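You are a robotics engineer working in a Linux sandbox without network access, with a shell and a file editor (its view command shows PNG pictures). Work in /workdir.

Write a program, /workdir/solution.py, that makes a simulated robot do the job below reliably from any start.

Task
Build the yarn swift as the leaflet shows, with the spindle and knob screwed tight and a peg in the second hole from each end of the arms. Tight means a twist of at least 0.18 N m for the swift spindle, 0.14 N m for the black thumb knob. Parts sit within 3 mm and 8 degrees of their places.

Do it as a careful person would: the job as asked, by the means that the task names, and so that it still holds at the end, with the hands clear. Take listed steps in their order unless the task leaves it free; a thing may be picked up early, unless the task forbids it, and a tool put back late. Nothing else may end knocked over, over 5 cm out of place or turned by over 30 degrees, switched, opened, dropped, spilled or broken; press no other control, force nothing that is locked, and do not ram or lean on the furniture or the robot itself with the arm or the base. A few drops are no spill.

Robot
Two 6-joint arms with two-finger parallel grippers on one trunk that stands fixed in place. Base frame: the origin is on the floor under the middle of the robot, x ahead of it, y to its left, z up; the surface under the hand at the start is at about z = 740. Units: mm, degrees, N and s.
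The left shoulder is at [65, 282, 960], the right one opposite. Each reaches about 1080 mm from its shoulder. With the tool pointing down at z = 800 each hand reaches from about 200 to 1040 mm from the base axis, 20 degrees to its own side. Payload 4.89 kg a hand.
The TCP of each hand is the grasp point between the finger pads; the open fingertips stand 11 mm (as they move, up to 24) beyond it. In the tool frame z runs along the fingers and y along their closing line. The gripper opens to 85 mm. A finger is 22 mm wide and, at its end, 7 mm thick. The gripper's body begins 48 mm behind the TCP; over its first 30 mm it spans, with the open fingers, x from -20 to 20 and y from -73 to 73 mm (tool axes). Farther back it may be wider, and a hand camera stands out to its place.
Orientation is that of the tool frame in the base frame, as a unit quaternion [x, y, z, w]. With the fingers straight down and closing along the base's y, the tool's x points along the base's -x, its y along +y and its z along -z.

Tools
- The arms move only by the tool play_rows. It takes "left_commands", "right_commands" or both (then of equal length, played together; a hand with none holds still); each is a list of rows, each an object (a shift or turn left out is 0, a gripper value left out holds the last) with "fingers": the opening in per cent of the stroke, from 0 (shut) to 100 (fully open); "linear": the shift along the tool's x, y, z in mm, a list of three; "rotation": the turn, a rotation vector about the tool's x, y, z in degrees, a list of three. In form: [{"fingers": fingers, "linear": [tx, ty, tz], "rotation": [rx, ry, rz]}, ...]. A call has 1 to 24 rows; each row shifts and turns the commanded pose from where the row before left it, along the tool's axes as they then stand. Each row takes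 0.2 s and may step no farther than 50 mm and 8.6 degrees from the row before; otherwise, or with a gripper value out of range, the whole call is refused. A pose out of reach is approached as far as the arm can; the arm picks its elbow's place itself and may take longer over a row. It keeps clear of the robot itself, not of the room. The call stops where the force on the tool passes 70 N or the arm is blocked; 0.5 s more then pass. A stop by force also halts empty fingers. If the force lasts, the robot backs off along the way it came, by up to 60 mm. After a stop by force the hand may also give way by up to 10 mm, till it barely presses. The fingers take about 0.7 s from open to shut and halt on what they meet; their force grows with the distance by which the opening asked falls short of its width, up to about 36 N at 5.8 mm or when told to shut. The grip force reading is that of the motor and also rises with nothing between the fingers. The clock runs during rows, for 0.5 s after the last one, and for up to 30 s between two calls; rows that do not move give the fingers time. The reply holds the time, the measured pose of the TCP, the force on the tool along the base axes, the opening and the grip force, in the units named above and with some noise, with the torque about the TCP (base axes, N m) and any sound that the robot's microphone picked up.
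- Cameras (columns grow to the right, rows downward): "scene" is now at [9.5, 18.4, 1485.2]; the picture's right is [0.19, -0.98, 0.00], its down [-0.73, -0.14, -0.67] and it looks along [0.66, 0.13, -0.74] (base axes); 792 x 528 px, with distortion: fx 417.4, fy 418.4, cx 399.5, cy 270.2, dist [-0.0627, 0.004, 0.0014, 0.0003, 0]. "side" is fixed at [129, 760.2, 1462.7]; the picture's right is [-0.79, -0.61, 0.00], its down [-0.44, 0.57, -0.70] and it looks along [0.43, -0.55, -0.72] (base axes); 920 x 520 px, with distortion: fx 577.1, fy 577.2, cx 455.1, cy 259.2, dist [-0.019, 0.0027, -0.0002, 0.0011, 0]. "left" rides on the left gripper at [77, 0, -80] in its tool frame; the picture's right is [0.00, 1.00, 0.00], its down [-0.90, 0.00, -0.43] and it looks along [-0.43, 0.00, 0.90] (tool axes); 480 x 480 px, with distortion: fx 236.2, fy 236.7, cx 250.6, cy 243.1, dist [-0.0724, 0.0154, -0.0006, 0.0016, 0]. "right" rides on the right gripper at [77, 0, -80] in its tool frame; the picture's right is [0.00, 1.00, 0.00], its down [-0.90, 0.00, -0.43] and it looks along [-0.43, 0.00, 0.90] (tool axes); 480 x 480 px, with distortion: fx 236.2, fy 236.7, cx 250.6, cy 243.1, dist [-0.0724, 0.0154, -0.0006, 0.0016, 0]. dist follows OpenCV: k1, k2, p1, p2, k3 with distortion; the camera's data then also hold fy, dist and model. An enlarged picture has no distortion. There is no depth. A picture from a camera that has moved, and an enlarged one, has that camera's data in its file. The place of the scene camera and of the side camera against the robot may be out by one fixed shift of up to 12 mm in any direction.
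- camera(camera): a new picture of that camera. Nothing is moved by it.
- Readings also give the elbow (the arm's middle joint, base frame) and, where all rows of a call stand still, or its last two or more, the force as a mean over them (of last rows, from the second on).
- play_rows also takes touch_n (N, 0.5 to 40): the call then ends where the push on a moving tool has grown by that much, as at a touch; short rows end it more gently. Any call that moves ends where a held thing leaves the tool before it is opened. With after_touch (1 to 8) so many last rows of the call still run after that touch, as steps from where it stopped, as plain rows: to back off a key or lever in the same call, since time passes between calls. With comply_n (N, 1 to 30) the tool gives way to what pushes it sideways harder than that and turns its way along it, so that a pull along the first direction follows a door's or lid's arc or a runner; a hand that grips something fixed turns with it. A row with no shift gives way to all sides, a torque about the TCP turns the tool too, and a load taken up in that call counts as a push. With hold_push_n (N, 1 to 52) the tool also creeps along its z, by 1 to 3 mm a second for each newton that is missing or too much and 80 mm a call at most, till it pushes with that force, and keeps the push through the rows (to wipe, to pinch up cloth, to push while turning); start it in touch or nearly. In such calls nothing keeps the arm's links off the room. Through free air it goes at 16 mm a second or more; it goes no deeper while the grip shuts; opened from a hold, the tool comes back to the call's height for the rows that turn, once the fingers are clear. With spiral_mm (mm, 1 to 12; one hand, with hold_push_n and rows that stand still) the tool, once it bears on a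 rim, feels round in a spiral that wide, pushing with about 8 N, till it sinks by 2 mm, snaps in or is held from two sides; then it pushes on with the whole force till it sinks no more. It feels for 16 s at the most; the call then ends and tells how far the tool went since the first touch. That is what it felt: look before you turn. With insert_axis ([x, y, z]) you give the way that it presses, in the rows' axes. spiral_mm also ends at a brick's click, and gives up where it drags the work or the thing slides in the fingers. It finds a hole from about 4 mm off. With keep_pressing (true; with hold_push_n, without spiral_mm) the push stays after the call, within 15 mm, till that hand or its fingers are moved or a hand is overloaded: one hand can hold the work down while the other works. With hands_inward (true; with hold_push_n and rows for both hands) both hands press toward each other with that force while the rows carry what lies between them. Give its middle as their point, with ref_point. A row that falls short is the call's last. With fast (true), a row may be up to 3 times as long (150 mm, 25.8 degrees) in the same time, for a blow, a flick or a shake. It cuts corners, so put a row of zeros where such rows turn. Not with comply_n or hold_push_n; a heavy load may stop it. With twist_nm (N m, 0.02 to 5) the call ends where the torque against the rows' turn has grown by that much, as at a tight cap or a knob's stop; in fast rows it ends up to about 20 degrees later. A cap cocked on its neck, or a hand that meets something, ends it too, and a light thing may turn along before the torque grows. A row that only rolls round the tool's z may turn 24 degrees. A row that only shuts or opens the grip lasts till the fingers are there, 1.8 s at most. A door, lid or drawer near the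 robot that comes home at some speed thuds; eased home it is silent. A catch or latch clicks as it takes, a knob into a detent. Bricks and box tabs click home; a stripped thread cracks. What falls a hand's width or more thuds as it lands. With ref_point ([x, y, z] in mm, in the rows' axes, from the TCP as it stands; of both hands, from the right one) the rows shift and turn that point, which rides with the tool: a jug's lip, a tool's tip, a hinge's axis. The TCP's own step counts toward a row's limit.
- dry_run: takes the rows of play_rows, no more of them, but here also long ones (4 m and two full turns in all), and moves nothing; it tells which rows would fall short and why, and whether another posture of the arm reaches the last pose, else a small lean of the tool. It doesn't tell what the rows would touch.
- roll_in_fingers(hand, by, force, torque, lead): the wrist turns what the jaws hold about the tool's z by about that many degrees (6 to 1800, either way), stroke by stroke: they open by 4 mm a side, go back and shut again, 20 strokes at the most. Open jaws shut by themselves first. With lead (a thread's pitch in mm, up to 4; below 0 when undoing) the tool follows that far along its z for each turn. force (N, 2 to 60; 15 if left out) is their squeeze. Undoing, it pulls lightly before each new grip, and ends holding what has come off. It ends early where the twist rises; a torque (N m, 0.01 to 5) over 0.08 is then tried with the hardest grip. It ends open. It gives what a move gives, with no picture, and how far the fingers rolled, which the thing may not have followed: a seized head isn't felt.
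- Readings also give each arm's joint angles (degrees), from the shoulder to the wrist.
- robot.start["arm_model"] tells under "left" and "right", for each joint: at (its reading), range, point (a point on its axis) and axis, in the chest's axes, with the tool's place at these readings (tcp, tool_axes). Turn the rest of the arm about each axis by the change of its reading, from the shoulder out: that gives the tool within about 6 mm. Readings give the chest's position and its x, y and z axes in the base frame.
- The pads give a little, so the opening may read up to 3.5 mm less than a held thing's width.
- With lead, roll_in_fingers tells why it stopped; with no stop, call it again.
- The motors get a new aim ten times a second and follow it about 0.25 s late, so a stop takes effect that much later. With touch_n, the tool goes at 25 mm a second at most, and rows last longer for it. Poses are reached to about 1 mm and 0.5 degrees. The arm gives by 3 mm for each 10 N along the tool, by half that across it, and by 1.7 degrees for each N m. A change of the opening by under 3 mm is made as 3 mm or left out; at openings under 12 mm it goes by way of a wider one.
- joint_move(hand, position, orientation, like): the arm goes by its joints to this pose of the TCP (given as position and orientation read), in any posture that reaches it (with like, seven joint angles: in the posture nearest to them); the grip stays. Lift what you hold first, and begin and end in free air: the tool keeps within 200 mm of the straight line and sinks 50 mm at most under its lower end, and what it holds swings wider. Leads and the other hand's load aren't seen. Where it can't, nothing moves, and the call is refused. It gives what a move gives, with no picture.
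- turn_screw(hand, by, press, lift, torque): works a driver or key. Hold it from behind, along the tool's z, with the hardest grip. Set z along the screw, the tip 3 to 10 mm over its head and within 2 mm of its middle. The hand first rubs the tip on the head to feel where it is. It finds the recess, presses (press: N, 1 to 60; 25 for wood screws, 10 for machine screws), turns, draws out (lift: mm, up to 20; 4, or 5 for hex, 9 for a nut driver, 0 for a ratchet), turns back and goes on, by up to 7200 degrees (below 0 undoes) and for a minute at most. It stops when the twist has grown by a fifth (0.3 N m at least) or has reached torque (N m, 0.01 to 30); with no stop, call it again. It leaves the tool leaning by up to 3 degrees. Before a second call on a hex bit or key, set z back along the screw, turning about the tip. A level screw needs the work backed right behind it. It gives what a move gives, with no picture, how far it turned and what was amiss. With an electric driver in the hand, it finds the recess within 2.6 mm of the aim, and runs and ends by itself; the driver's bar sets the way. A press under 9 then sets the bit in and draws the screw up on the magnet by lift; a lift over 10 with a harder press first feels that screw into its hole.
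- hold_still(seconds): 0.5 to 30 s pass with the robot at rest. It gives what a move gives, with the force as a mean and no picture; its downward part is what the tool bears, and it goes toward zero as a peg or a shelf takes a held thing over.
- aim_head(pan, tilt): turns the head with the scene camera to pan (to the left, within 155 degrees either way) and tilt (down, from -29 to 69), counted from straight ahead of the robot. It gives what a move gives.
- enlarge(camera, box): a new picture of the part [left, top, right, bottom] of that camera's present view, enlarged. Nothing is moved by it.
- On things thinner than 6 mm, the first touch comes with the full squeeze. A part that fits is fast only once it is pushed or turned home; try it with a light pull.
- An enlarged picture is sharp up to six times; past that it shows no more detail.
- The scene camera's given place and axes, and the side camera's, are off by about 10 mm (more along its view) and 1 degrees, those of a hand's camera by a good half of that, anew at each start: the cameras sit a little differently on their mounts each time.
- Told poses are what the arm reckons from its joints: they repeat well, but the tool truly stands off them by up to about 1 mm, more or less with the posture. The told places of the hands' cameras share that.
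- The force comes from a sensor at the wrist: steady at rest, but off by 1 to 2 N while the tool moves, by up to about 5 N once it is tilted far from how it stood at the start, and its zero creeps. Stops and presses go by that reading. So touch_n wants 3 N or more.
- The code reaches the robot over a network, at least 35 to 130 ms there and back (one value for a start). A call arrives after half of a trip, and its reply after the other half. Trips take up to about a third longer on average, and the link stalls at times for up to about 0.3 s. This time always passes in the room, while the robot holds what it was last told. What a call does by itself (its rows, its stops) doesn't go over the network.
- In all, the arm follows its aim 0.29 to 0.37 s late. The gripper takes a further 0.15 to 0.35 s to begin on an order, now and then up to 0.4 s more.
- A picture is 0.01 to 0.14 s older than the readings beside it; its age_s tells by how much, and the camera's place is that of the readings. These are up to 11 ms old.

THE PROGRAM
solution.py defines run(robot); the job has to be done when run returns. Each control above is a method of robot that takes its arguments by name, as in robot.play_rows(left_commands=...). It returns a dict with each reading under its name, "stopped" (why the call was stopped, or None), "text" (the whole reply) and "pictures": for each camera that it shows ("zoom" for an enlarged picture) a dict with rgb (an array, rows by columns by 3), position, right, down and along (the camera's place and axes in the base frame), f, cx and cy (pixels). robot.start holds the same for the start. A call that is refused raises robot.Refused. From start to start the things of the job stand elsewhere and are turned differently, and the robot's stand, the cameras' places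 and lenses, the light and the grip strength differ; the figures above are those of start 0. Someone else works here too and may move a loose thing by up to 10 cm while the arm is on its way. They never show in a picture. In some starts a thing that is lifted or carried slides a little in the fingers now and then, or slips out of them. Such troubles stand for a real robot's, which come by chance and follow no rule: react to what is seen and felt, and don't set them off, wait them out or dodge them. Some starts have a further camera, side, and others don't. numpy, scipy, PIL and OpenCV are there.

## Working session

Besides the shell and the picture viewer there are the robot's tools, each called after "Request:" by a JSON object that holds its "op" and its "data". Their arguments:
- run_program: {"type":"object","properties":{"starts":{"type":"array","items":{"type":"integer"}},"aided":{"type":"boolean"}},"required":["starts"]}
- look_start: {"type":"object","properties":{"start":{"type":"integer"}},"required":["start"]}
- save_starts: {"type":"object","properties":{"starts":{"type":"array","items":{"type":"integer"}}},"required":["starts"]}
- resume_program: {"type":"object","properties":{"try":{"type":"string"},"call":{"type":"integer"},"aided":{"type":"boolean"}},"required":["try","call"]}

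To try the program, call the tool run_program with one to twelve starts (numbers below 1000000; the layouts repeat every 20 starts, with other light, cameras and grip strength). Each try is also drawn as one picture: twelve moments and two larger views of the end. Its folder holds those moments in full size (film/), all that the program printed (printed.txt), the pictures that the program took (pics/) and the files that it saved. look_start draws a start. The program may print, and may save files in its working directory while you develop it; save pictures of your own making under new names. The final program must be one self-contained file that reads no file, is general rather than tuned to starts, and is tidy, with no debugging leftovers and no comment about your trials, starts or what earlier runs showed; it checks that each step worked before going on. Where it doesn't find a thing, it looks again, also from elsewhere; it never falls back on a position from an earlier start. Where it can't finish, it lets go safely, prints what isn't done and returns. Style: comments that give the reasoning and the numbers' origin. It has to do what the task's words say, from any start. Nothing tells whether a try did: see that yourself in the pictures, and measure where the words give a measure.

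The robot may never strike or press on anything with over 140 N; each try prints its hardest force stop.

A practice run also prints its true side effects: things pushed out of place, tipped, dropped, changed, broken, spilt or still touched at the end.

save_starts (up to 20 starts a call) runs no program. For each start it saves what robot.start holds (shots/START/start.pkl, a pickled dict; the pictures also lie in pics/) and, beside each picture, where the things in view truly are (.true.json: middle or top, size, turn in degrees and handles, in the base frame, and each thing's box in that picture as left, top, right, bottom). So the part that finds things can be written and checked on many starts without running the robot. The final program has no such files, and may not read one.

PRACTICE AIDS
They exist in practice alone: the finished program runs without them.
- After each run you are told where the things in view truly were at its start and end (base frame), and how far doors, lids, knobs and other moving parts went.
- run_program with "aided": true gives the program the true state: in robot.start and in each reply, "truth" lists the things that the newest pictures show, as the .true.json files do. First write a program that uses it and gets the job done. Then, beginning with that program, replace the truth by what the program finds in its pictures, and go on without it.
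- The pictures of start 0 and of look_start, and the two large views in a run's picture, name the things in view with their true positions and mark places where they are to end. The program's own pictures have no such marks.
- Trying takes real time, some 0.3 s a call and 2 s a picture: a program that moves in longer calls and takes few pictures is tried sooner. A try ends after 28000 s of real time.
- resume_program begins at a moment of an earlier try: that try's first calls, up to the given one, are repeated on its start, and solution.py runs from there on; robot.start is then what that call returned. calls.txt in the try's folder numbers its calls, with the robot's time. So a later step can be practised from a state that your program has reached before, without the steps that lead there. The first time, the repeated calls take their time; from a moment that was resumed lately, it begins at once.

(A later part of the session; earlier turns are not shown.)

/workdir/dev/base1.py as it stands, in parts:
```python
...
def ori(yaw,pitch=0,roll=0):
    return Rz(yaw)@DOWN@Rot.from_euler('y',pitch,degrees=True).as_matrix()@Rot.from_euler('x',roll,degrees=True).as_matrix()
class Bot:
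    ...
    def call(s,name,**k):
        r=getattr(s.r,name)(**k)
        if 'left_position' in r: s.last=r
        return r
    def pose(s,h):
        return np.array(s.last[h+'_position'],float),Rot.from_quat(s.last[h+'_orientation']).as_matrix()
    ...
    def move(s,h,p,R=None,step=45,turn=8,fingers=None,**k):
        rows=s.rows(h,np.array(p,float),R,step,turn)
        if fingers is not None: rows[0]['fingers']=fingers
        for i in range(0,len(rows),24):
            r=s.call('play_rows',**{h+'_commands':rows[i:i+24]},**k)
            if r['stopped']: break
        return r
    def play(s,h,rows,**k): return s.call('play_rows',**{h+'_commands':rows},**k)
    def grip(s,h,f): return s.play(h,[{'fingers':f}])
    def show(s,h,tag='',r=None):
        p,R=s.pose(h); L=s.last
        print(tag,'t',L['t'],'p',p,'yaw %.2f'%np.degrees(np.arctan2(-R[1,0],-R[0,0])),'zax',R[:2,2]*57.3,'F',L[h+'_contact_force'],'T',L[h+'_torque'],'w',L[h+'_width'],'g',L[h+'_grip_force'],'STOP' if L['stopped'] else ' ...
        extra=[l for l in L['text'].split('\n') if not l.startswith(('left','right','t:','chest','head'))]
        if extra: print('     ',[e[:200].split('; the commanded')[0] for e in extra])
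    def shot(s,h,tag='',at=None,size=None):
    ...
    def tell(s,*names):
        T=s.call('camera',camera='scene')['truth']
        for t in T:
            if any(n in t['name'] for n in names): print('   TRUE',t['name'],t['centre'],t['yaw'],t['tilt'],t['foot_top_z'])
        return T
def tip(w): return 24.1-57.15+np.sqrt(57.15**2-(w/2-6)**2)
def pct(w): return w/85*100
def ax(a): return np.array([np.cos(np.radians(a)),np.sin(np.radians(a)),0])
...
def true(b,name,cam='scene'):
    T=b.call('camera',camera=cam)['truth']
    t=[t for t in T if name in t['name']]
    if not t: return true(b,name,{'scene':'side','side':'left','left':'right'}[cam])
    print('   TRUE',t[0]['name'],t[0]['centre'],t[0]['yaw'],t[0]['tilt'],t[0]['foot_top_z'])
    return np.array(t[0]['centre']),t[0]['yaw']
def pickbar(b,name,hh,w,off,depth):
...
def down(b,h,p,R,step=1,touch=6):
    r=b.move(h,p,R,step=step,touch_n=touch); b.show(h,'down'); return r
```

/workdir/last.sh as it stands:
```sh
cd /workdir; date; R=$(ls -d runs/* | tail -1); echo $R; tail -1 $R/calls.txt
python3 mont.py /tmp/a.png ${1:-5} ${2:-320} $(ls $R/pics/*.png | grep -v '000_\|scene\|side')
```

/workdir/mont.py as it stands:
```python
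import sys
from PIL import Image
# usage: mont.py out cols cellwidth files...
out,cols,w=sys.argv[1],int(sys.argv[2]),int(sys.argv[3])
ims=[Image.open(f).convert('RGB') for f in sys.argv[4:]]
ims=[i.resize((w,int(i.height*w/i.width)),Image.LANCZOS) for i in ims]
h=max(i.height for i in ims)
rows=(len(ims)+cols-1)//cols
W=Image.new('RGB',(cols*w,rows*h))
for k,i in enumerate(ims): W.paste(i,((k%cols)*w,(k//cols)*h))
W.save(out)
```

Request:
{"op": "resume_program", "data": {"try": "runs/006_start4", "call": 48, "aided": true}}

```text
start 4: the program ran to its end; ended at 266 s after 23 calls; force stops 0; side effects: swift spindle is still touched; picture: runs/007_start4/film.png
truly, at the start (base frame, mm): notched swift foot middle [577.0, 71.0, 752.0], turned -180.0 degrees; swift cross foot middle [508.0, 221.0, 758.0], turned -15.0 degrees; wooden spacer middle [471.0, -400.0, 757.0], turned 170.0 degrees; nylon bearing ring middle [390.0, -301.0, 750.0], turned 23.0 degrees; brass washer middle [517.0, -267.0, 750.0], turned 63.0 degrees; pale swift arm middle [549.0, 375.0, 755.0], turned -15.0 degrees; dark swift arm middle [529.0, 298.0, 755.0], turned -15.0 degrees; yarn peg middle [651.0, -277.0, 800.0], turned -99.0 degrees; yarn peg middle [639.0, -351.0, 800.0], turned -99.0 degrees; yarn peg middle [626.0, -425.0, 800.0], turned -99.0 degrees; yarn peg middle [547.0, -412.0, 800.0], turned -99.0 degrees; swift spindle middle [572.0, -264.0, 801.0], turned -99.0 degrees; black thumb knob middle [389.0, -401.0, 756.0], turned -137.0 degrees; parts board middle [525.0, -332.0, 754.0], turned -99.0 degrees; leaflet middle [865.0, 72.0, 873.0], turned -83.0 degrees; parts board middle [529.0, 298.0, 743.0], turned -105.0 degrees
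truly, at the end (base frame, mm): notched swift foot middle [537.0, -14.0, 753.0], turned 174.0 degrees; swift cross foot middle [537.0, -14.0, 753.0], turned -96.0 degrees; wooden spacer middle [471.0, -400.0, 757.0], turned 170.0 degrees; nylon bearing ring middle [390.0, -301.0, 750.0], turned 23.0 degrees; brass washer middle [517.0, -267.0, 750.0], turned 63.0 degrees; pale swift arm middle [549.0, 375.0, 755.0], turned -15.0 degrees; dark swift arm middle [529.0, 298.0, 755.0], turned -15.0 degrees; yarn peg middle [651.0, -277.0, 800.0], turned -99.0 degrees; yarn peg middle [639.0, -351.0, 800.0], turned -99.0 degrees; yarn peg middle [626.0, -425.0, 800.0], turned -99.0 degrees; yarn peg middle [547.0, -412.0, 800.0], turned -99.0 degrees; swift spindle middle [537.0, -14.0, 797.0], turned -156.0 degrees; black thumb knob middle [389.0, -401.0, 756.0], turned -137.0 degrees; parts board middle [529.0, 298.0, 743.0], turned -105.0 degrees; parts board middle [525.0, -332.0, 754.0], turned -99.0 degrees; leaflet middle [865.0, 72.0, 873.0], turned -83.0 degrees
t foot [542.0, -19.0, 752.0] -138.0 0 [740.0, 764.0]
   TRUE swift cross foot [542.0, -18.0, 752.0] -48.0 0 [740.0, 764.0]
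   TRUE swift spindle [542.0, -19.0, 796.0] -99.0 0 [742.0, 850.0]
roll t 248.3 p [541.8 -16.4 814.2] yaw -2.58 zax [-2.91 -2.  ] F [0.0, 0.1, -1.0] T [-0.03, 0.02, 0.02] w 13.7 g 0.0 STOP
      ['fingers rolled: 142.0', 'strokes: 4', 'stopped: it turns too hard, or the strokes slip, at about 0.16 N m']
['fingers rolled: 142.0', 'strokes: 4', 'stopped: it turns too hard, or the strokes slip, at about 0.16 N m']
   TRUE notched swift foot [538.0, -17.0, 752.0] 174.0 0 [740.0, 764.0]
   TRUE swift cross foot [538.0, -17.0, 752.0] -95.0 0 [740.0, 764.0]
   TRUE swift spindle [538.0, -17.0, 796.0] -154.0 0 [742.0, 850.0]
grip t 249.9 p [541.7 -16.4 814.5] yaw -2.44 zax [-2.89 -0.97] F [-0.4, -0.1, -0.5] T [0.52, -0.02, 0.02] w 8.0 g 36.8 
turn t 251.2 p [541.8 -16.5 814.4] yaw -5.65 zax [-3.02 -0.77] F [-0.2, -1.8, 2.1] T [0.51, 0.13, 0.08] w 8.0 g 36.5 
turn t 252.5 p [541.6 -16.4 814.7] yaw -8.63 zax [-2.7  -0.83] F [0.1, -2.0, 1.2] T [0.6, 0.11, 0.06] w 8.0 g 36.5 
turn t 253.8 p [541.6 -16.3 814.9] yaw -11.75 zax [-2.85 -0.86] F [0.0, -2.9, 2.8] T [0.8, 0.1, 0.05] w 8.0 g 36.9 
turn t 255.1 p [541.7 -16.3 815.1] yaw -14.75 zax [-2.86 -0.67] F [-0.5, -2.8, 2.5] T [0.83, 0.05, 0.08] w 8.0 g 37.1 
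turn t 256.4 p [541.6 -16.4 815.5] yaw -17.53 zax [-2.89 -0.71] F [-0.3, -2.4, 2.5] T [0.77, 0.08, 0.09] w 8.0 g 37.1 
turn t 257.6 p [541.8 -16.5 815.2] yaw -20.54 zax [-2.89 -0.53] F [-0.6, -3.3, 4.0] T [0.89, 0.07, 0.11] w 8.0 g 36.8 
turn t 259.0 p [541.8 -16.5 815.6] yaw -23.46 zax [-2.9  -0.45] F [-0.5, -2.5, 3.0] T [0.81, 0.1, 0.11] w 8.0 g 36.8 
turn t 260.3 p [541.9 -16.4 814.7] yaw -26.40 zax [-2.3  -0.28] F [-1.0, -1.8, 2.7] T [0.7, 0.01, 0.13] w 8.0 g 37.1 
turn t 261.7 p [542.  -16.1 815.2] yaw -29.57 zax [-2.4  -0.55] F [-0.7, -1.4, 2.9] T [0.65, -0.01, 0.12] w 8.0 g 36.7 
turn t 263.0 p [542.4 -16.6 814.8] yaw -32.55 zax [-2.6  -0.32] F [-0.6, -1.5, 2.7] T [0.85, -0.08, 0.1] w 8.4 g 36.6 
turn t 264.3 p [541.7 -16.  815.2] yaw -35.55 zax [-2.02 -0.68] F [-1.4, -2.5, 4.0] T [0.73, -0.19, 0.09] w 8.4 g 36.9 
turn t 265.6 p [542.  -16.4 815.1] yaw -38.45 zax [-2.04 -0.62] F [-1.6, -1.1, 3.8] T [0.73, -0.25, 0.09] w 8.4 g 36.9 
   TRUE notched swift foot [537.0, -14.0, 753.0] 174.0 1 [740.0, 766.0]
   TRUE swift cross foot [537.0, -14.0, 753.0] -96.0 1 [740.0, 766.0]
   TRUE swift spindle [537.0, -14.0, 797.0] -156.0 1 [743.0, 851.0]
```

```bash
cd /workdir; R=$(ls -d runs/* | tail -1); echo $R; head -30 $R/printed.txt | cut -c1-420
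```

```text
runs/007_start4
start t 62.6 p [541.6 -18.4 818.4] yaw -0.00 zax [-0.11  0.  ] F [-0.4, -0.2, 0.0] T [0.02, -0.05, 0.02] w 8.0 g 37.2 
roll t 113.9 p [542.1 -18.4 815.4] yaw 0.11 zax [-0.92 -0.12] F [-0.2, 0.4, -0.7] T [-0.04, 0.0, -0.01] w 13.7 g 0.1 
      ['fingers rolled: 720.0', 'strokes: 6']
['fingers rolled: 720.0', 'strokes: 6']
   TRUE notched swift foot [542.0, -19.0, 752.0] -136.0 0 [740.0, 764.0]
   TRUE swift cross foot [542.0, -18.0, 752.0] -46.0 0 [740.0, 764.0]
   TRUE swift spindle [542.0, -19.0, 800.0] -100.0 0 [746.0, 854.0]
roll t 165.4 p [542.8 -18.5 813.9] yaw 0.46 zax [-1.6  -0.12] F [0.1, -0.1, -0.6] T [0.02, 0.04, 0.01] w 13.7 g 0.0 
      ['fingers rolled: 720.0', 'strokes: 6']
['fingers rolled: 720.0', 'strokes: 6']
   TRUE notched swift foot [542.0, -19.0, 752.0] -136.0 0 [740.0, 764.0]
   TRUE swift cross foot [542.0, -19.0, 752.0] -46.0 0 [740.0, 764.0]
   TRUE swift spindle [542.0, -19.0, 798.0] -100.0 0 [744.0, 852.0]
roll t 218.0 p [543.4 -18.3 812.7] yaw 0.32 zax [-2.29 -1.04] F [-0.1, -0.1, -0.6] T [0.02, 0.02, 0.02] w 13.7 g 0.1 
      ['fingers rolled: 720.0', 'strokes: 6']
['fingers rolled: 720.0', 'strokes: 6']
   TRUE notched swift foot [542.0, -19.0, 752.0] -138.0 0 [740.0, 764.0]
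   TRUE swift cross foot [542.0, -18.0, 752.0] -48.0 0 [740.0, 764.0]
   TRUE swift spindle [542.0, -19.0, 796.0] -99.0 0 [742.0, 850.0]
roll t 248.3 p [541.8 -16.4 814.2] yaw -2.58 zax [-2.91 -2.  ] F [0.0, 0.1, -1.0] T [-0.03, 0.02, 0.02] w 13.7 g 0.0 STOP
      ['fingers rolled: 142.0', 'strokes: 4', 'stopped: it turns too hard, or the strokes slip, at about 0.16 N m']
['fingers rolled: 142.0', 'strokes: 4', 'stopped: it turns too hard, or the strokes slip, at about 0.16 N m']
   TRUE notched swift foot [538.0, -17.0, 752.0] 174.0 0 [740.0, 764.0]
   TRUE swift cross foot [538.0, -17.0, 752.0] -95.0 0 [740.0, 764.0]
   TRUE swift spindle [538.0, -17.0, 796.0] -154.0 0 [742.0, 850.0]
grip t 249.9 p [541.7 -16.4 814.5] yaw -2.44 zax [-2.89 -0.97] F [-0.4, -0.1, -0.5] T [0.52, -0.02, 0.02] w 8.0 g 36.8 
turn t 251.2 p [541.8 -16.5 814.4] yaw -5.65 zax [-3.02 -0.77] F [-0.2, -1.8, 2.1] T [0.51, 0.13, 0.08] w 8.0 g 36.5 
turn t 252.5 p [541.6 -16.4 814.7] yaw -8.63 zax [-2.7  -0.83] F [0.1, -2.0, 1.2] T [0.6, 0.11, 0.06] w 8.0 g 36.5 
turn t 253.8 p [541.6 -16.3 814.9] yaw -11.75 zax [-2.85 -0.86] F [0.0, -2.9, 2.8] T [0.8, 0.1, 0.05] w 8.0 g 36.9 
turn t 255.1 p [541.7 -16.3 815.1] yaw -14.75 zax [-2.86 -0.67] F [-0.5, -2.8, 2.5] T [0.83, 0.05, 0.08] w 8.0 g 37.1 
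```

```bash
cd /workdir/dev
cat > e4.py <<'E'
import time
def run(robot):
    b=Bot(robot); h='right'; t0=time.time()
    b.last=robot.hold_still(seconds=0.5); b.show(h,'start')
    p,R=b.pose(h); p=np.array([541.3,-18.8,817.])
    b.grip(h,pct(18)); b.move(h,p,ori(0))
    b.play(h,[{'rotation':[0,0,-24]}]*7); b.show(h,'back')
    for k in range(9):
        r=b.play(h,[{'fingers':0},{'linear':[0,0,1.5]}]+[{'rotation':[0,0,24]}]*12,twist_nm=0.08); b.show(h,'fwd')
        p1,R1=b.pose(h); yaw=np.degrees(np.arctan2(-R1[1,0],-R1[0,0])); yaw=yaw+360 if yaw<-150 else yaw
        n=int(round((168-yaw)/24))
        b.play(h,[{'fingers':pct(18)},{'linear':[0,0,-1.5]}]+([{'rotation':[0,0,-24]}]*n if not r['stopped'] else [])); b.show(h,'back')
        print('real',time.time()-t0)
        if r['stopped']: break
    b.tell('spindle','foot'); c,_=true(b,'spindle'); c[2]=776
    b.grip(h,pct(44)); 
    R=ori(100,-30); g=c-R[:,2]*17.4
    b.move(h,c+Z*130,ori(100)); b.move(h,g+Z*110,R); b.move(h,g-R[:,2]*25+Z*10,R); b.move(h,g,R,step=5); b.show(h,'at collar'); b.shot(h)
    b.call('enlarge',camera='side',box=[300,100,700,330])
    print('real',time.time()-t0)
E
cat base1.py e4.py > ../solution.py
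```

```text
(no output)
```

Request:
{"op": "resume_program", "data": {"try": "runs/006_start4", "call": 48, "aided": true}}

```text
start 4: the program ran to its end; ended at 144 s after 29 calls; force stops 0; side effects: none; picture: runs/008_start4/film.png
truly, at the start (base frame, mm): notched swift foot middle [577.0, 71.0, 752.0], turned -180.0 degrees; swift cross foot middle [508.0, 221.0, 758.0], turned -15.0 degrees; wooden spacer middle [471.0, -400.0, 757.0], turned 170.0 degrees; nylon bearing ring middle [390.0, -301.0, 750.0], turned 23.0 degrees; brass washer middle [517.0, -267.0, 750.0], turned 63.0 degrees; pale swift arm middle [549.0, 375.0, 755.0], turned -15.0 degrees; dark swift arm middle [529.0, 298.0, 755.0], turned -15.0 degrees; yarn peg middle [651.0, -277.0, 800.0], turned -99.0 degrees; yarn peg middle [639.0, -351.0, 800.0], turned -99.0 degrees; yarn peg middle [626.0, -425.0, 800.0], turned -99.0 degrees; yarn peg middle [547.0, -412.0, 800.0], turned -99.0 degrees; swift spindle middle [572.0, -264.0, 801.0], turned -99.0 degrees; black thumb knob middle [389.0, -401.0, 756.0], turned -137.0 degrees; parts board middle [525.0, -332.0, 754.0], turned -99.0 degrees; leaflet middle [865.0, 72.0, 873.0], turned -83.0 degrees; parts board middle [529.0, 298.0, 743.0], turned -105.0 degrees
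truly, at the end (base frame, mm): notched swift foot middle [541.0, -19.0, 752.0], turned -135.0 degrees; swift cross foot middle [541.0, -19.0, 752.0], turned -45.0 degrees; wooden spacer middle [471.0, -400.0, 757.0], turned 170.0 degrees; nylon bearing ring middle [390.0, -301.0, 750.0], turned 23.0 degrees; brass washer middle [517.0, -267.0, 750.0], turned 63.0 degrees; pale swift arm middle [549.0, 375.0, 755.0], turned -15.0 degrees; dark swift arm middle [529.0, 298.0, 755.0], turned -15.0 degrees; yarn peg middle [651.0, -277.0, 800.0], turned -99.0 degrees; yarn peg middle [639.0, -351.0, 800.0], turned -99.0 degrees; yarn peg middle [626.0, -425.0, 800.0], turned -99.0 degrees; yarn peg middle [547.0, -412.0, 800.0], turned -99.0 degrees; swift spindle middle [541.0, -19.0, 796.0], turned -97.0 degrees; black thumb knob middle [389.0, -401.0, 756.0], turned -137.0 degrees; parts board middle [525.0, -332.0, 754.0], turned -99.0 degrees; parts board middle [529.0, 298.0, 743.0], turned -105.0 degrees; leaflet middle [865.0, 72.0, 873.0], turned -83.0 degrees
 T [0.03, -0.04, 0.03] w 8.0 g 36.7 
back t 76.1 p [541.6 -18.7 816.9] yaw 167.95 zax [ 0.1  -0.13] F [0.1, -0.2, -0.4] T [0.04, 0.04, 0.0] w 17.6 g 0.1 
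real 38.777838468551636
fwd t 81.6 p [541.5 -18.9 815.9] yaw -120.00 zax [0. 0.] F [-0.3, -0.8, 2.7] T [0.08, 0.0, 0.05] w 7.6 g 36.6 
back t 85.7 p [541.4 -18.6 816.6] yaw 168.18 zax [ 0.2  -0.25] F [0.1, 0.4, -0.4] T [-0.06, 0.03, 0.0] w 17.6 g 0.0 
real 67.86746573448181
fwd t 90.0 p [541.7 -18.7 815.8] yaw -120.25 zax [-0.1  -0.06] F [-0.6, -0.9, 2.7] T [0.09, -0.08, 0.03] w 8.0 g 36.8 
back t 93.9 p [541.7 -19.3 816.8] yaw 168.07 zax [ 0.08 -0.35] F [-0.3, -0.4, -0.4] T [0.06, -0.03, 0.02] w 17.6 g 0.0 
real 88.25402045249939
fwd t 97.8 p [541.4 -19.2 816.1] yaw -119.90 zax [0.04 0.16] F [-0.2, -0.5, 2.5] T [0.03, -0.04, 0.03] w 8.0 g 36.6 
back t 101.7 p [541.4 -19.1 816.9] yaw 168.29 zax [ 0.2  -0.25] F [-0.5, -0.3, -0.2] T [0.06, -0.07, 0.0] w 18.5 g 0.0 
real 108.79120993614197
fwd t 107.2 p [541.5 -19.  816.4] yaw -120.25 zax [0. 0.] F [-0.6, -0.7, 3.1] T [0.07, -0.06, 0.02] w 8.0 g 36.6 
back t 111.1 p [541.5 -19.  817.3] yaw 168.18 zax [ 0.2  -0.25] F [-0.2, -0.2, -0.5] T [0.04, -0.02, 0.0] w 17.6 g 0.2 
real 134.32287001609802
fwd t 117.2 p [541.6 -18.9 816.4] yaw -120.10 zax [ 0.02 -0.26] F [-0.7, -0.4, 2.6] T [0.13, -0.07, 0.03] w 8.0 g 36.9 
back t 121.1 p [541.6 -18.7 817.2] yaw 168.07 zax [ 0.22 -0.14] F [-0.3, -0.2, -0.3] T [0.04, -0.02, 0.0] w 17.6 g 0.0 
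real 159.40998697280884
fwd t 126.6 p [541.6 -18.5 816.4] yaw -120.16 zax [-0.06  0.1 ] F [0.1, 2.4, 2.3] T [0.04, 0.01, 0.03] w 7.6 g 36.7 
back t 130.3 p [541.5 -18.7 816.9] yaw 167.95 zax [ 0.22 -0.14] F [-0.4, -0.5, -0.5] T [0.1, -0.07, 0.01] w 17.6 g 0.1 
real 184.84300303459167
fwd t 133.8 p [541.1 -18.7 816.5] yaw 23.07 zax [ 0.02 -0.11] F [-1.2, -0.9, -0.5] T [0.09, 0.0, -0.07] w 8.0 g 36.8 STOP
      ['stopped in row 10 (right hand): the torque grew by the amount asked']
back t 135.3 p [541.1 -18.8 817.7] yaw 23.54 zax [ 0.02 -0.11] F [-0.1, -0.2, -0.7] T [0.03, -0.01, 0.0] w 17.6 g 0.1 
real 197.48651027679443
   TRUE notched swift foot [541.0, -19.0, 752.0] -135.0 0 [740.0, 764.0]
   TRUE swift cross foot [541.0, -19.0, 752.0] -45.0 0 [740.0, 764.0]
   TRUE swift spindle [541.0, -19.0, 796.0] -97.0 0 [742.0, 850.0]
   TRUE swift spindle [541.0, -19.0, 796.0] -97.0 0 [742.0, 850.0]
at collar t 144.3 p [542.  -27.6 791.1] yaw 99.63 zax [-4.91 28.32] F [0.5, 0.0, -1.4] T [0.11, 0.09, 0.04] w 44.3 g 0.1 
real 211.7598419189453
```

```bash
bash /workdir/last.sh 2 600; cd /workdir; head -24 $(ls -d runs/* | tail -1)/printed.txt | cut -c1-150
```

```text
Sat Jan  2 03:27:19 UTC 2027
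runs/008_start4
77 144.4 s enlarge
start t 62.6 p [541.6 -18.4 818.4] yaw -0.00 zax [-0.11  0.  ] F [-0.4, -0.2, 0.0] T [0.02, -0.05, 0.02] w 8.0 g 37.2 
back t 66.7 p [541.8 -19.2 816.7] yaw 168.18 zax [ 0.22 -0.14] F [-0.2, 0.1, 0.0] T [-0.02, -0.02, 0.0] w 17.6 g 0.0 
fwd t 72.2 p [541.6 -18.8 816.1] yaw -120.25 zax [-0.1  -0.06] F [-0.1, -0.2, 2.1] T [0.03, -0.04, 0.03] w 8.0 g 36.7 
back t 76.1 p [541.6 -18.7 816.9] yaw 167.95 zax [ 0.1  -0.13] F [0.1, -0.2, -0.4] T [0.04, 0.04, 0.0] w 17.6 g 0.1 
real 38.777838468551636
fwd t 81.6 p [541.5 -18.9 815.9] yaw -120.00 zax [0. 0.] F [-0.3, -0.8, 2.7] T [0.08, 0.0, 0.05] w 7.6 g 36.6 
back t 85.7 p [541.4 -18.6 816.6] yaw 168.18 zax [ 0.2  -0.25] F [0.1, 0.4, -0.4] T [-0.06, 0.03, 0.0] w 17.6 g 0.0 
real 67.86746573448181
fwd t 90.0 p [541.7 -18.7 815.8] yaw -120.25 zax [-0.1  -0.06] F [-0.6, -0.9, 2.7] T [0.09, -0.08, 0.03] w 8.0 g 36.8 
back t 93.9 p [541.7 -19.3 816.8] yaw 168.07 zax [ 0.08 -0.35] F [-0.3, -0.4, -0.4] T [0.06, -0.03, 0.02] w 17.6 g 0.0 
real 88.25402045249939
fwd t 97.8 p [541.4 -19.2 816.1] yaw -119.90 zax [0.04 0.16] F [-0.2, -0.5, 2.5] T [0.03, -0.04, 0.03] w 8.0 g 36.6 
back t 101.7 p [541.4 -19.1 816.9] yaw 168.29 zax [ 0.2  -0.25] F [-0.5, -0.3, -0.2] T [0.06, -0.07, 0.0] w 18.5 g 0.0 
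real 108.79120993614197
fwd t 107.2 p [541.5 -19.  816.4] yaw -120.25 zax [0. 0.] F [-0.6, -0.7, 3.1] T [0.07, -0.06, 0.02] w 8.0 g 36.6 
back t 111.1 p [541.5 -19.  817.3] yaw 168.18 zax [ 0.2  -0.25] F [-0.2, -0.2, -0.5] T [0.04, -0.02, 0.0] w 17.6 g 0.2 
real 134.32287001609802
fwd t 117.2 p [541.6 -18.9 816.4] yaw -120.10 zax [ 0.02 -0.26] F [-0.7, -0.4, 2.6] T [0.13, -0.07, 0.03] w 8.0 g 36.9 
back t 121.1 p [541.6 -18.7 817.2] yaw 168.07 zax [ 0.22 -0.14] F [-0.3, -0.2, -0.3] T [0.04, -0.02, 0.0] w 17.6 g 0.0 
real 159.40998697280884
fwd t 126.6 p [541.6 -18.5 816.4] yaw -120.16 zax [-0.06  0.1 ] F [0.1, 2.4, 2.3] T [0.04, 0.01, 0.03] w 7.6 g 36.7 
back t 130.3 p [541.5 -18.7 816.9] yaw 167.95 zax [ 0.22 -0.14] F [-0.4, -0.5, -0.5] T [0.1, -0.07, 0.01] w 17.6 g 0.1 
real 184.84300303459167
fwd t 133.8 p [541.1 -18.7 816.5] yaw 23.07 zax [ 0.02 -0.11] F [-1.2, -0.9, -0.5] T [0.09, 0.0, -0.07] w 8.0 g 36.8 STOP
```

View /tmp/a.png

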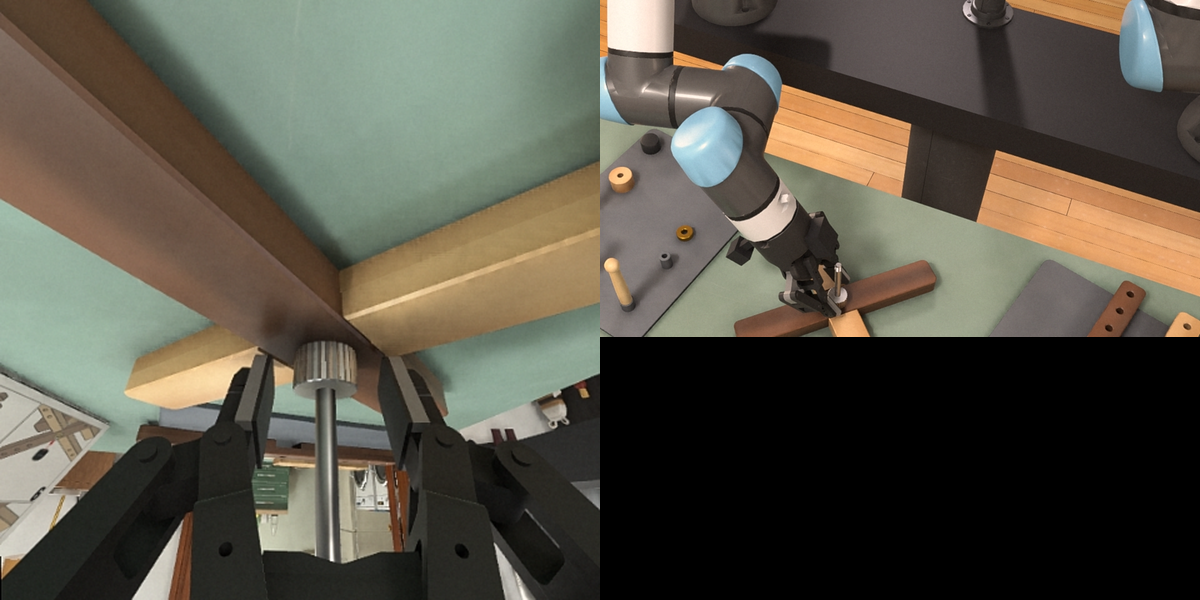

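```bash
cd /workdir/dev; cat > e5.py <<'E'
import time
def run(robot):
    b=Bot(robot); h='right'; t0=time.time()
    b.last=robot.hold_still(seconds=0.5); b.show(h,'start')
    b.grip(h,0); b.play(h,[{}]*3); b.show(h,'grip')
    p,R=b.pose(h); c=np.array([541.2,-19.,776])
    b.play(h,[{'linear':(R.T@(-Z*2.5)).tolist()},{},{},{}]); b.show(h,'push')
    ref=(R.T@(c-p)).tolist(); rv=(R.T@(-Z*3)).tolist()
    for k in range(14):
        b.play(h,[{'rotation':rv},{},{},{}],ref_point=ref); b.show(h,'turn')
        if k%5==4: b.tell('spindle','notched')
    b.tell('spindle','notched')
    for k in range(8):
        b.play(h,[{'rotation':(-np.array(rv)).tolist()},{},{},{}],ref_point=ref); b.show(h,'back')
    b.tell('spindle','notched')
    print('real',time.time()-t0)
E
cat base1.py e5.py > ../solution.py
```

```text
(no output)
```

Request:
{"op": "resume_program", "data": {"try": "runs/008_start4", "call": 77, "aided": true}}

```text
start 4: the program ran to its end; ended at 183 s after 30 calls; force stops 0; side effects: swift spindle is still touched; picture: runs/009_start4/film.png
truly, at the start (base frame, mm): notched swift foot middle [577.0, 71.0, 752.0], turned -180.0 degrees; swift cross foot middle [508.0, 221.0, 758.0], turned -15.0 degrees; wooden spacer middle [471.0, -400.0, 757.0], turned 170.0 degrees; nylon bearing ring middle [390.0, -301.0, 750.0], turned 23.0 degrees; brass washer middle [517.0, -267.0, 750.0], turned 63.0 degrees; pale swift arm middle [549.0, 375.0, 755.0], turned -15.0 degrees; dark swift arm middle [529.0, 298.0, 755.0], turned -15.0 degrees; yarn peg middle [651.0, -277.0, 800.0], turned -99.0 degrees; yarn peg middle [639.0, -351.0, 800.0], turned -99.0 degrees; yarn peg middle [626.0, -425.0, 800.0], turned -99.0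 degrees; yarn peg middle [547.0, -412.0, 800.0], turned -99.0 degrees; swift spindle middle [572.0, -264.0, 801.0], turned -99.0 degrees; black thumb knob middle [389.0, -401.0, 756.0], turned -137.0 degrees; parts board middle [525.0, -332.0, 754.0], turned -99.0 degrees; leaflet middle [865.0, 72.0, 873.0], turned -83.0 degrees; parts board middle [529.0, 298.0, 743.0], turned -105.0 degrees
truly, at the end (base frame, mm): notched swift foot middle [540.0, -19.0, 752.0], turned -158.0 degrees; swift cross foot middle [540.0, -19.0, 752.0], turned -68.0 degrees; wooden spacer middle [471.0, -400.0, 757.0], turned 170.0 degrees; nylon bearing ring middle [390.0, -301.0, 750.0], turned 23.0 degrees; brass washer middle [517.0, -267.0, 750.0], turned 63.0 degrees; pale swift arm middle [549.0, 375.0, 755.0], turned -15.0 degrees; dark swift arm middle [529.0, 298.0, 755.0], turned -15.0 degrees; yarn peg middle [651.0, -277.0, 800.0], turned -99.0 degrees; yarn peg middle [639.0, -351.0, 800.0], turned -99.0 degrees; yarn peg middle [626.0, -425.0, 800.0], turned -99.0 degrees; yarn peg middle [547.0, -412.0, 800.0], turned -99.0 degrees; swift spindle middle [540.0, -19.0, 796.0], turned -113.0 degrees; black thumb knob middle [389.0, -401.0, 756.0], turned -137.0 degrees; parts board middle [525.0, -332.0, 754.0], turned -99.0 degrees; parts board middle [529.0, 298.0, 743.0], turned -105.0 degrees; leaflet middle [865.0, 72.0, 873.0], turned -83.0 degrees
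le [540.0, -19.0, 796.0] -110.0 0 [742.0, 850.0]
turn t 158.8 p [539.8 -28.  791. ] yaw 82.04 zax [ 4.13 28.79] F [2.3, -1.0, 3.2] T [0.12, 0.0, 0.37] w 25.2 g 37.0 
turn t 160.3 p [539.1 -26.9 791. ] yaw 79.33 zax [ 5.42 28.61] F [1.2, -1.3, 3.4] T [0.02, 0.24, 0.29] w 25.2 g 36.4 
turn t 161.8 p [538.9 -26.4 791. ] yaw 76.12 zax [ 6.96 28.07] F [0.6, 1.7, 3.5] T [0.1, 0.24, 0.32] w 25.2 g 36.5 
turn t 163.3 p [538.6 -26.6 791. ] yaw 73.03 zax [ 8.42 27.84] F [0.4, -0.7, 4.6] T [-0.03, -0.08, 0.37] w 25.2 g 37.2 
turn t 164.8 p [538.1 -26.5 790.8] yaw 69.97 zax [ 9.91 27.33] F [0.0, -0.9, 3.2] T [-0.02, -0.17, 0.25] w 25.2 g 36.7 
   TRUE notched swift foot [541.0, -19.0, 752.0] -151.0 0 [740.0, 764.0]
   TRUE swift spindle [541.0, -19.0, 796.0] -124.0 0 [742.0, 850.0]
turn t 166.3 p [538.1 -26.1 790.8] yaw 67.02 zax [11.33 26.72] F [-0.1, -1.2, 3.1] T [0.01, -0.16, 0.29] w 25.2 g 36.9 
turn t 167.8 p [536.8 -26.3 790.8] yaw 64.27 zax [12.74 26.27] F [1.8, -1.7, 2.8] T [0.48, 0.14, 0.19] w 25.2 g 36.6 
turn t 169.3 p [536.8 -25.9 790.8] yaw 60.85 zax [14.03 25.43] F [0.2, 0.3, 3.0] T [-0.09, -0.15, 0.32] w 25.2 g 37.0 
turn t 170.8 p [536.6 -25.5 790.8] yaw 58.16 zax [15.25 24.69] F [0.4, -1.6, 4.4] T [0.32, 0.2, 0.37] w 25.2 g 36.7 
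   TRUE notched swift foot [540.0, -18.0, 752.0] -161.0 0 [740.0, 764.0]
   TRUE swift spindle [540.0, -18.0, 796.0] -135.0 0 [742.0, 850.0]
back t 172.4 p [536.8 -26.3 790.8] yaw 60.14 zax [14.25 25.26] F [0.5, -0.2, 3.8] T [0.34, 0.19, -0.11] w 25.2 g 37.1 
back t 173.9 p [537.2 -26.5 790.8] yaw 63.13 zax [13.09 25.83] F [0.4, 0.5, 4.1] T [-0.08, 0.1, -0.1] w 25.2 g 36.9 
back t 175.4 p [537.4 -26.7 790.7] yaw 66.68 zax [11.56 26.54] F [0.6, -0.4, 3.1] T [0.12, 0.13, 0.03] w 25.2 g 36.3 
back t 176.9 p [537.8 -26.9 790.7] yaw 69.69 zax [10.2  27.17] F [0.2, -0.3, 3.8] T [0.05, 0.13, 0.0] w 25.2 g 37.2 
back t 178.4 p [538.4 -27.  790.6] yaw 72.75 zax [ 8.72 27.7 ] F [0.7, 0.3, 4.3] T [0.1, 0.11, 0.01] w 25.2 g 37.2 
back t 179.9 p [538.8 -27.2 790.6] yaw 75.73 zax [ 7.31 28.08] F [1.8, -0.6, 3.7] T [0.1, 0.17, 0.05] w 25.2 g 36.9 
back t 181.4 p [539.1 -27.4 790.9] yaw 78.59 zax [ 5.83 28.35] F [0.5, -0.6, 3.8] T [0.12, 0.15, 0.04] w 25.2 g 36.5 
back t 182.9 p [539.6 -27.5 790.9] yaw 81.73 zax [ 4.36 28.76] F [1.4, -0.3, 4.1] T [0.09, 0.19, 0.05] w 25.2 g 36.9 
   TRUE notched swift foot [540.0, -19.0, 752.0] -158.0 0 [740.0, 764.0]
   TRUE swift spindle [540.0, -19.0, 796.0] -113.0 0 [742.0, 850.0]
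real 147.9730634689331
```

```bash
cd /workdir; head -8 $(ls -d runs/* | tail -1)/printed.txt | cut -c1-150
```

```text
start t 145.4 p [542.  -27.5 791.1] yaw 99.63 zax [-4.91 28.32] F [0.5, -0.2, -1.6] T [0.14, 0.09, 0.05] w 44.3 g 0.1 
grip t 148.3 p [542.  -27.6 791.2] yaw 99.81 zax [-4.95 28.31] F [1.7, 0.4, -1.7] T [0.08, -0.1, 0.07] w 25.2 g 36.8 
push t 149.8 p [542.1 -27.6 791.2] yaw 99.81 zax [-4.95 28.31] F [1.5, 1.0, 1.8] T [0.11, 0.19, 0.0] w 25.2 g 37.0 
turn t 151.2 p [541.7 -27.7 791.2] yaw 97.16 zax [-3.51 28.62] F [0.2, -0.3, 4.0] T [0.1, 0.28, 0.3] w 25.2 g 37.1 
turn t 152.7 p [541.5 -27.7 791.1] yaw 94.37 zax [-2.2  28.87] F [1.2, 0.1, 4.1] T [0.12, 0.28, 0.24] w 25.2 g 37.3 
turn t 154.2 p [541.1 -27.6 791. ] yaw 91.13 zax [-0.43 29.07] F [0.5, -0.6, 3.1] T [0.24, 0.15, 0.31] w 25.2 g 37.0 
turn t 155.7 p [540.9 -27.7 791. ] yaw 88.23 zax [ 1.17 29.  ] F [0.3, -0.8, 3.3] T [0.2, -0.01, 0.39] w 25.2 g 36.5 
turn t 157.2 p [540.3 -27.6 791.1] yaw 85.29 zax [ 2.36 28.79] F [0.1, 0.3, 4.0] T [0.16, 0.25, 0.19] w 25.2 g 36.9 
```

```bash
cd /workdir/dev; cat >> base1.py <<'E'
def brief(b,h,tag=''):
    p,R=b.pose(h); L=b.last
    ex=[l[:60] for l in L['text'].split('\n') if not l.startswith(('left','right','t:','chest','head'))]
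    print(tag,'yaw %.1f z %.1f'%(np.degrees(np.arctan2(-R[1,0],-R[0,0])),p[2]),'Fz',L[h+'_contact_force'][2],'T',L[h+'_torque'],ex or '')
def pickdisc(b,name,d,hh,depth,yaw=0):
    h='right'
    for k in range(4):
        c,_=true(b,name); p=c+Z*(hh/2-depth+tip(d))
        b.move(h,np.r_[b.pose(h)[0][:2],930]); b.move(h,np.r_[p[:2],930],ori(yaw),fingers=pct(d+14)); b.move(h,p+Z*20); b.move(h,p,ori(yaw),step=5)
        b.grip(h,0); b.show(h,'grip '+name)
        r=b.move(h,p+Z*30,ori(yaw),step=15)
        if not r['stopped']: r=b.move(h,np.r_[p[:2],930])
        if not r['stopped']: return
        b.show(h,'lost')
def putdisc(b,name,d,hh,depth,seat,yaw=0):
    h='right'; s,_=true(b,'notched'); s[2]=0
    up=hh-depth+tip(d); p=s+Z*(850+up)
    b.move(h,np.r_[p[:2],930],ori(yaw)); b.move(h,p+Z*8,ori(yaw)); c,_=true(b,name); b.shot(h,name,c,70)
    p[:2]+=s[:2]-c[:2]; b.move(h,p+Z*3,ori(yaw))
    p[2]=seat+up-2; down(b,h,p,ori(yaw),3,touch=8); print('want z',seat+up); true(b,name)
def putbar(b,name,yaw,seat):
    h='left'; s,_=true(b,'notched'); s[2]=0
    up=18-15+tip(34); p=s+Z*(850+up)+ax(yaw)*36
    b.move(h,np.r_[b.pose(h)[0][:2],910]); b.move(h,np.r_[p[:2],910],ori(yaw)); b.move(h,p+Z*8,ori(yaw)); c,_=true(b,name); b.shot(h,name)
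    p[:2]+=s[:2]-c[:2]; b.move(h,p+Z*3,ori(yaw))
    p[2]=seat+up-2; down(b,h,p,ori(yaw),3,touch=8); print('want z',seat+up); true(b,name)
    b.grip(h,pct(46)); b.move(h,np.r_[p[:2],930]); true(b,name); b.shot(h,name)
E
cat > e5.py <<'E'
import time
def run(robot):
    b=Bot(robot); h='right'; t0=time.time()
    b.last=robot.hold_still(seconds=0.5)
    c=np.array([541.2,-19.,776])
    RL=ori(-45,-25); g=np.array([541,-19,753.])+ax(135)*118-RL[:,2]*tip(40)
    b.move('left',g+Z*90,RL,fingers=pct(54)); b.move('left',g+Z*20,RL); b.move('left',g,RL,step=5); b.grip('left',0); b.show('left','hold')
    b.play(h,[{}]*3); brief(b,h,'free'); t_0=b.last['right_torque'][2]
    b.grip(h,0); b.play(h,[{}]*3); brief(b,h,'grip')
    p,R=b.pose(h)
    ref=(R.T@(c-p)).tolist(); rv=(R.T@(-Z*3)).tolist()
    for k in range(14):
        b.play(h,[{'rotation':rv},{},{}],ref_point=ref); brief(b,h,'turn')
        if b.last['right_torque'][2]-t_0>0.7: break
    true(b,'spindle');true(b,'notched')
    for k in range(9):
        b.play(h,[{'rotation':(-np.array(rv)).tolist()},{},{}],ref_point=ref); brief(b,h,'back')
    true(b,'spindle');true(b,'notched')
    b.play(h,[{'rotation':(np.array(rv)/2).tolist()}]*24,ref_point=ref,twist_nm=0.3); brief(b,h,'twist')
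    b.play(h,[{}]*3); brief(b,h); true(b,'spindle');true(b,'notched')
    b.grip(h,pct(44)); b.grip('left',pct(54)); b.move('left',g+Z*120,RL); b.move('left',[450,400,1000],ori(0))
    p,R=b.pose(h); b.move(h,p-R[:,2]*25+Z*10,R); b.move(h,p+Z*130,R); b.move(h,[480,-300,950],ori(0))
    for name,d,hh,depth,seat in (('spacer',34,22,11,780),('ring',42,9,7.5,802)):
        pickdisc(b,name,d,hh,depth); putdisc(b,name,d,hh,depth,seat)
        b.grip(h,pct(d+12)); b.move(h,np.r_[b.pose(h)[0][:2],930]); true(b,name)
    b.move(h,[480,-300,950],ori(0))
    for name,yaw in (('pale',45),('dark',-45)):
        pickbar(b,name,18,34,36,15); putbar(b,name,yaw,811)
    b.move('left',[450,400,1000],ori(0))
    name,d,hh,depth,seat='washer',24,9,7.5,829
    pickdisc(b,name,d,hh,depth); putdisc(b,name,d,hh,depth,seat)
    b.grip(h,pct(d+12)); b.move(h,np.r_[b.pose(h)[0][:2],930]); true(b,name); b.shot(h,'',[541,-19,840],70)
    name,d,hh,depth,seat='knob',30,20,15,838
    pickdisc(b,name,d,hh,depth); putdisc(b,name,d,hh,depth,seat); b.shot(h,'',[541,-19,840],70)
    print('real',time.time()-t0)
E
cat base1.py e5.py > ../solution.py
```

```text
(no output)
```

Request:
{"op": "resume_program", "data": {"try": "runs/008_start4", "call": 77, "aided": true}}

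```text
start 4: the program crashed; ended at 215 s after 58 calls; force stops 0; side effects: swift collar is still touched; picture: runs/010_start4/film.png
truly, at the start (base frame, mm): notched swift foot middle [577.0, 71.0, 752.0], turned -180.0 degrees; swift cross foot middle [508.0, 221.0, 758.0], turned -15.0 degrees; wooden spacer middle [471.0, -400.0, 757.0], turned 170.0 degrees; nylon bearing ring middle [390.0, -301.0, 750.0], turned 23.0 degrees; brass washer middle [517.0, -267.0, 750.0], turned 63.0 degrees; pale swift arm middle [549.0, 375.0, 755.0], turned -15.0 degrees; dark swift arm middle [529.0, 298.0, 755.0], turned -15.0 degrees; yarn peg middle [651.0, -277.0, 800.0], turned -99.0 degrees; yarn peg middle [639.0, -351.0, 800.0], turned -99.0 degrees; yarn peg middle [626.0, -425.0, 800.0], turned -99.0 degrees; yarn peg middle [547.0, -412.0, 800.0], turned -99.0 degrees; swift spindle middle [572.0, -264.0, 801.0], turned -99.0 degrees; black thumb knob middle [389.0, -401.0, 756.0], turned -137.0 degrees; parts board middle [525.0, -332.0, 754.0], turned -99.0 degrees; leaflet middle [865.0, 72.0, 873.0], turned -83.0 degrees; parts board middle [529.0, 298.0, 743.0], turned -105.0 degrees
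truly, at the end (base frame, mm): notched swift foot middle [540.0, -19.0, 752.0], turned -136.0 degrees; swift cross foot middle [540.0, -19.0, 752.0], turned -46.0 degrees; wooden spacer middle [541.0, -19.0, 868.0], turned 170.0 degrees; nylon bearing ring middle [390.0, -301.0, 750.0], turned 23.0 degrees; brass washer middle [517.0, -267.0, 750.0], turned 63.0 degrees; pale swift arm middle [549.0, 375.0, 755.0], turned -15.0 degrees; dark swift arm middle [529.0, 298.0, 755.0], turned -15.0 degrees; yarn peg middle [651.0, -277.0, 800.0], turned -99.0 degrees; yarn peg middle [639.0, -351.0, 800.0], turned -99.0 degrees; yarn peg middle [626.0, -425.0, 800.0], turned -99.0 degrees; yarn peg middle [547.0, -412.0, 800.0], turned -99.0 degrees; swift spindle middle [540.0, -19.0, 796.0], turned -115.0 degrees; black thumb knob middle [389.0, -401.0, 756.0], turned -137.0 degrees; parts board middle [529.0, 298.0, 743.0], turned -105.0 degrees; leaflet middle [865.0, 72.0, 873.0], turned -83.0 degrees; parts board middle [525.0, -332.0, 754.0], turned -99.0 degrees
.36] 
turn yaw 70.4 z 791.1 Fz -0.7 T [0.19, 0.25, 0.48] 
turn yaw 67.3 z 791.2 Fz -1.0 T [0.11, 0.12, 0.6] 
turn yaw 64.5 z 791.2 Fz -0.3 T [0.22, 0.32, 0.65] 
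turn yaw 61.5 z 791.1 Fz -0.9 T [0.13, 0.01, 0.51] 
turn yaw 58.4 z 791.1 Fz -0.4 T [0.13, 0.0, 0.35] 
   TRUE swift spindle [540.0, -20.0, 796.0] -126.0 0 [742.0, 850.0]
   TRUE notched swift foot [540.0, -20.0, 752.0] -136.0 0 [740.0, 764.0]
back yaw 60.4 z 791.0 Fz -0.8 T [0.15, 0.06, -0.16] 
back yaw 63.2 z 791.0 Fz -1.1 T [0.04, -0.07, -0.17] 
back yaw 66.4 z 791.0 Fz -1.1 T [0.13, 0.23, 0.12] 
back yaw 69.4 z 791.0 Fz -0.9 T [0.15, -0.05, -0.2] 
back yaw 72.1 z 791.0 Fz -1.6 T [0.2, 0.08, -0.4] 
back yaw 74.5 z 790.9 Fz -0.8 T [0.16, 0.0, -0.48] 
back yaw 77.9 z 790.8 Fz -1.3 T [0.2, -0.18, -0.35] 
back yaw 80.9 z 790.8 Fz -1.6 T [0.05, 0.32, -0.25] 
back yaw 84.0 z 791.0 Fz -1.4 T [0.21, 0.21, -0.18] 
   TRUE swift spindle [541.0, -18.0, 796.0] -114.0 0 [742.0, 850.0]
   TRUE notched swift foot [541.0, -18.0, 752.0] -135.0 0 [740.0, 764.0]
twist yaw 80.4 z 791.0 Fz -1.3 T [0.22, 0.5, 0.03] ['stopped in row 4 (right hand): the torque grew by the amount']
 yaw 80.5 z 791.0 Fz -1.3 T [0.2, 0.21, 0.11] 
   TRUE swift spindle [540.0, -19.0, 796.0] -115.0 0 [742.0, 850.0]
   TRUE notched swift foot [540.0, -19.0, 752.0] -136.0 0 [740.0, 764.0]
   TRUE wooden spacer [471.0, -400.0, 757.0] 170.0 0 [746.0, 768.0]
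grip spacer t 209.1 p [ 470.5 -399.9  780. ] yaw 0.11 zax [-0.    0.34] F [0.5, 0.3, 0.8] T [-0.04, 0.08, 0.01] w 34.0 g 36.9 
   TRUE notched swift foot [540.0, -19.0, 752.0] -136.0 0 [740.0, 764.0]
   TRUE wooden spacer [541.0, -19.0, 868.0] 170.0 0 [857.0, 879.0]
Traceback (most recent call last):
  File "solution.py", line 133, in run
    pickdisc(b,name,d,hh,depth); putdisc(b,name,d,hh,depth,seat)
                                 ~~~~~~~^^^^^^^^^^^^^^^^^^^^^^^^
  File "solution.py", line 100, in putdisc
    b.move(h,np.r_[p[:2],930],ori(yaw)); b.move(h,p+Z*8,ori(yaw)); c,_=true(b,name); b.shot(h,name,c,70)
                                                                                     ~~~~~~^^^^^^^^^^^^^
  File "solution.py", line 45, in shot
    q=A.T@(np.array(at)-C); K=s.r.start['pictures'][h]
                              ~~~~~~~~~~~~~~~~~~~~~^^^
KeyError: 'right'
```

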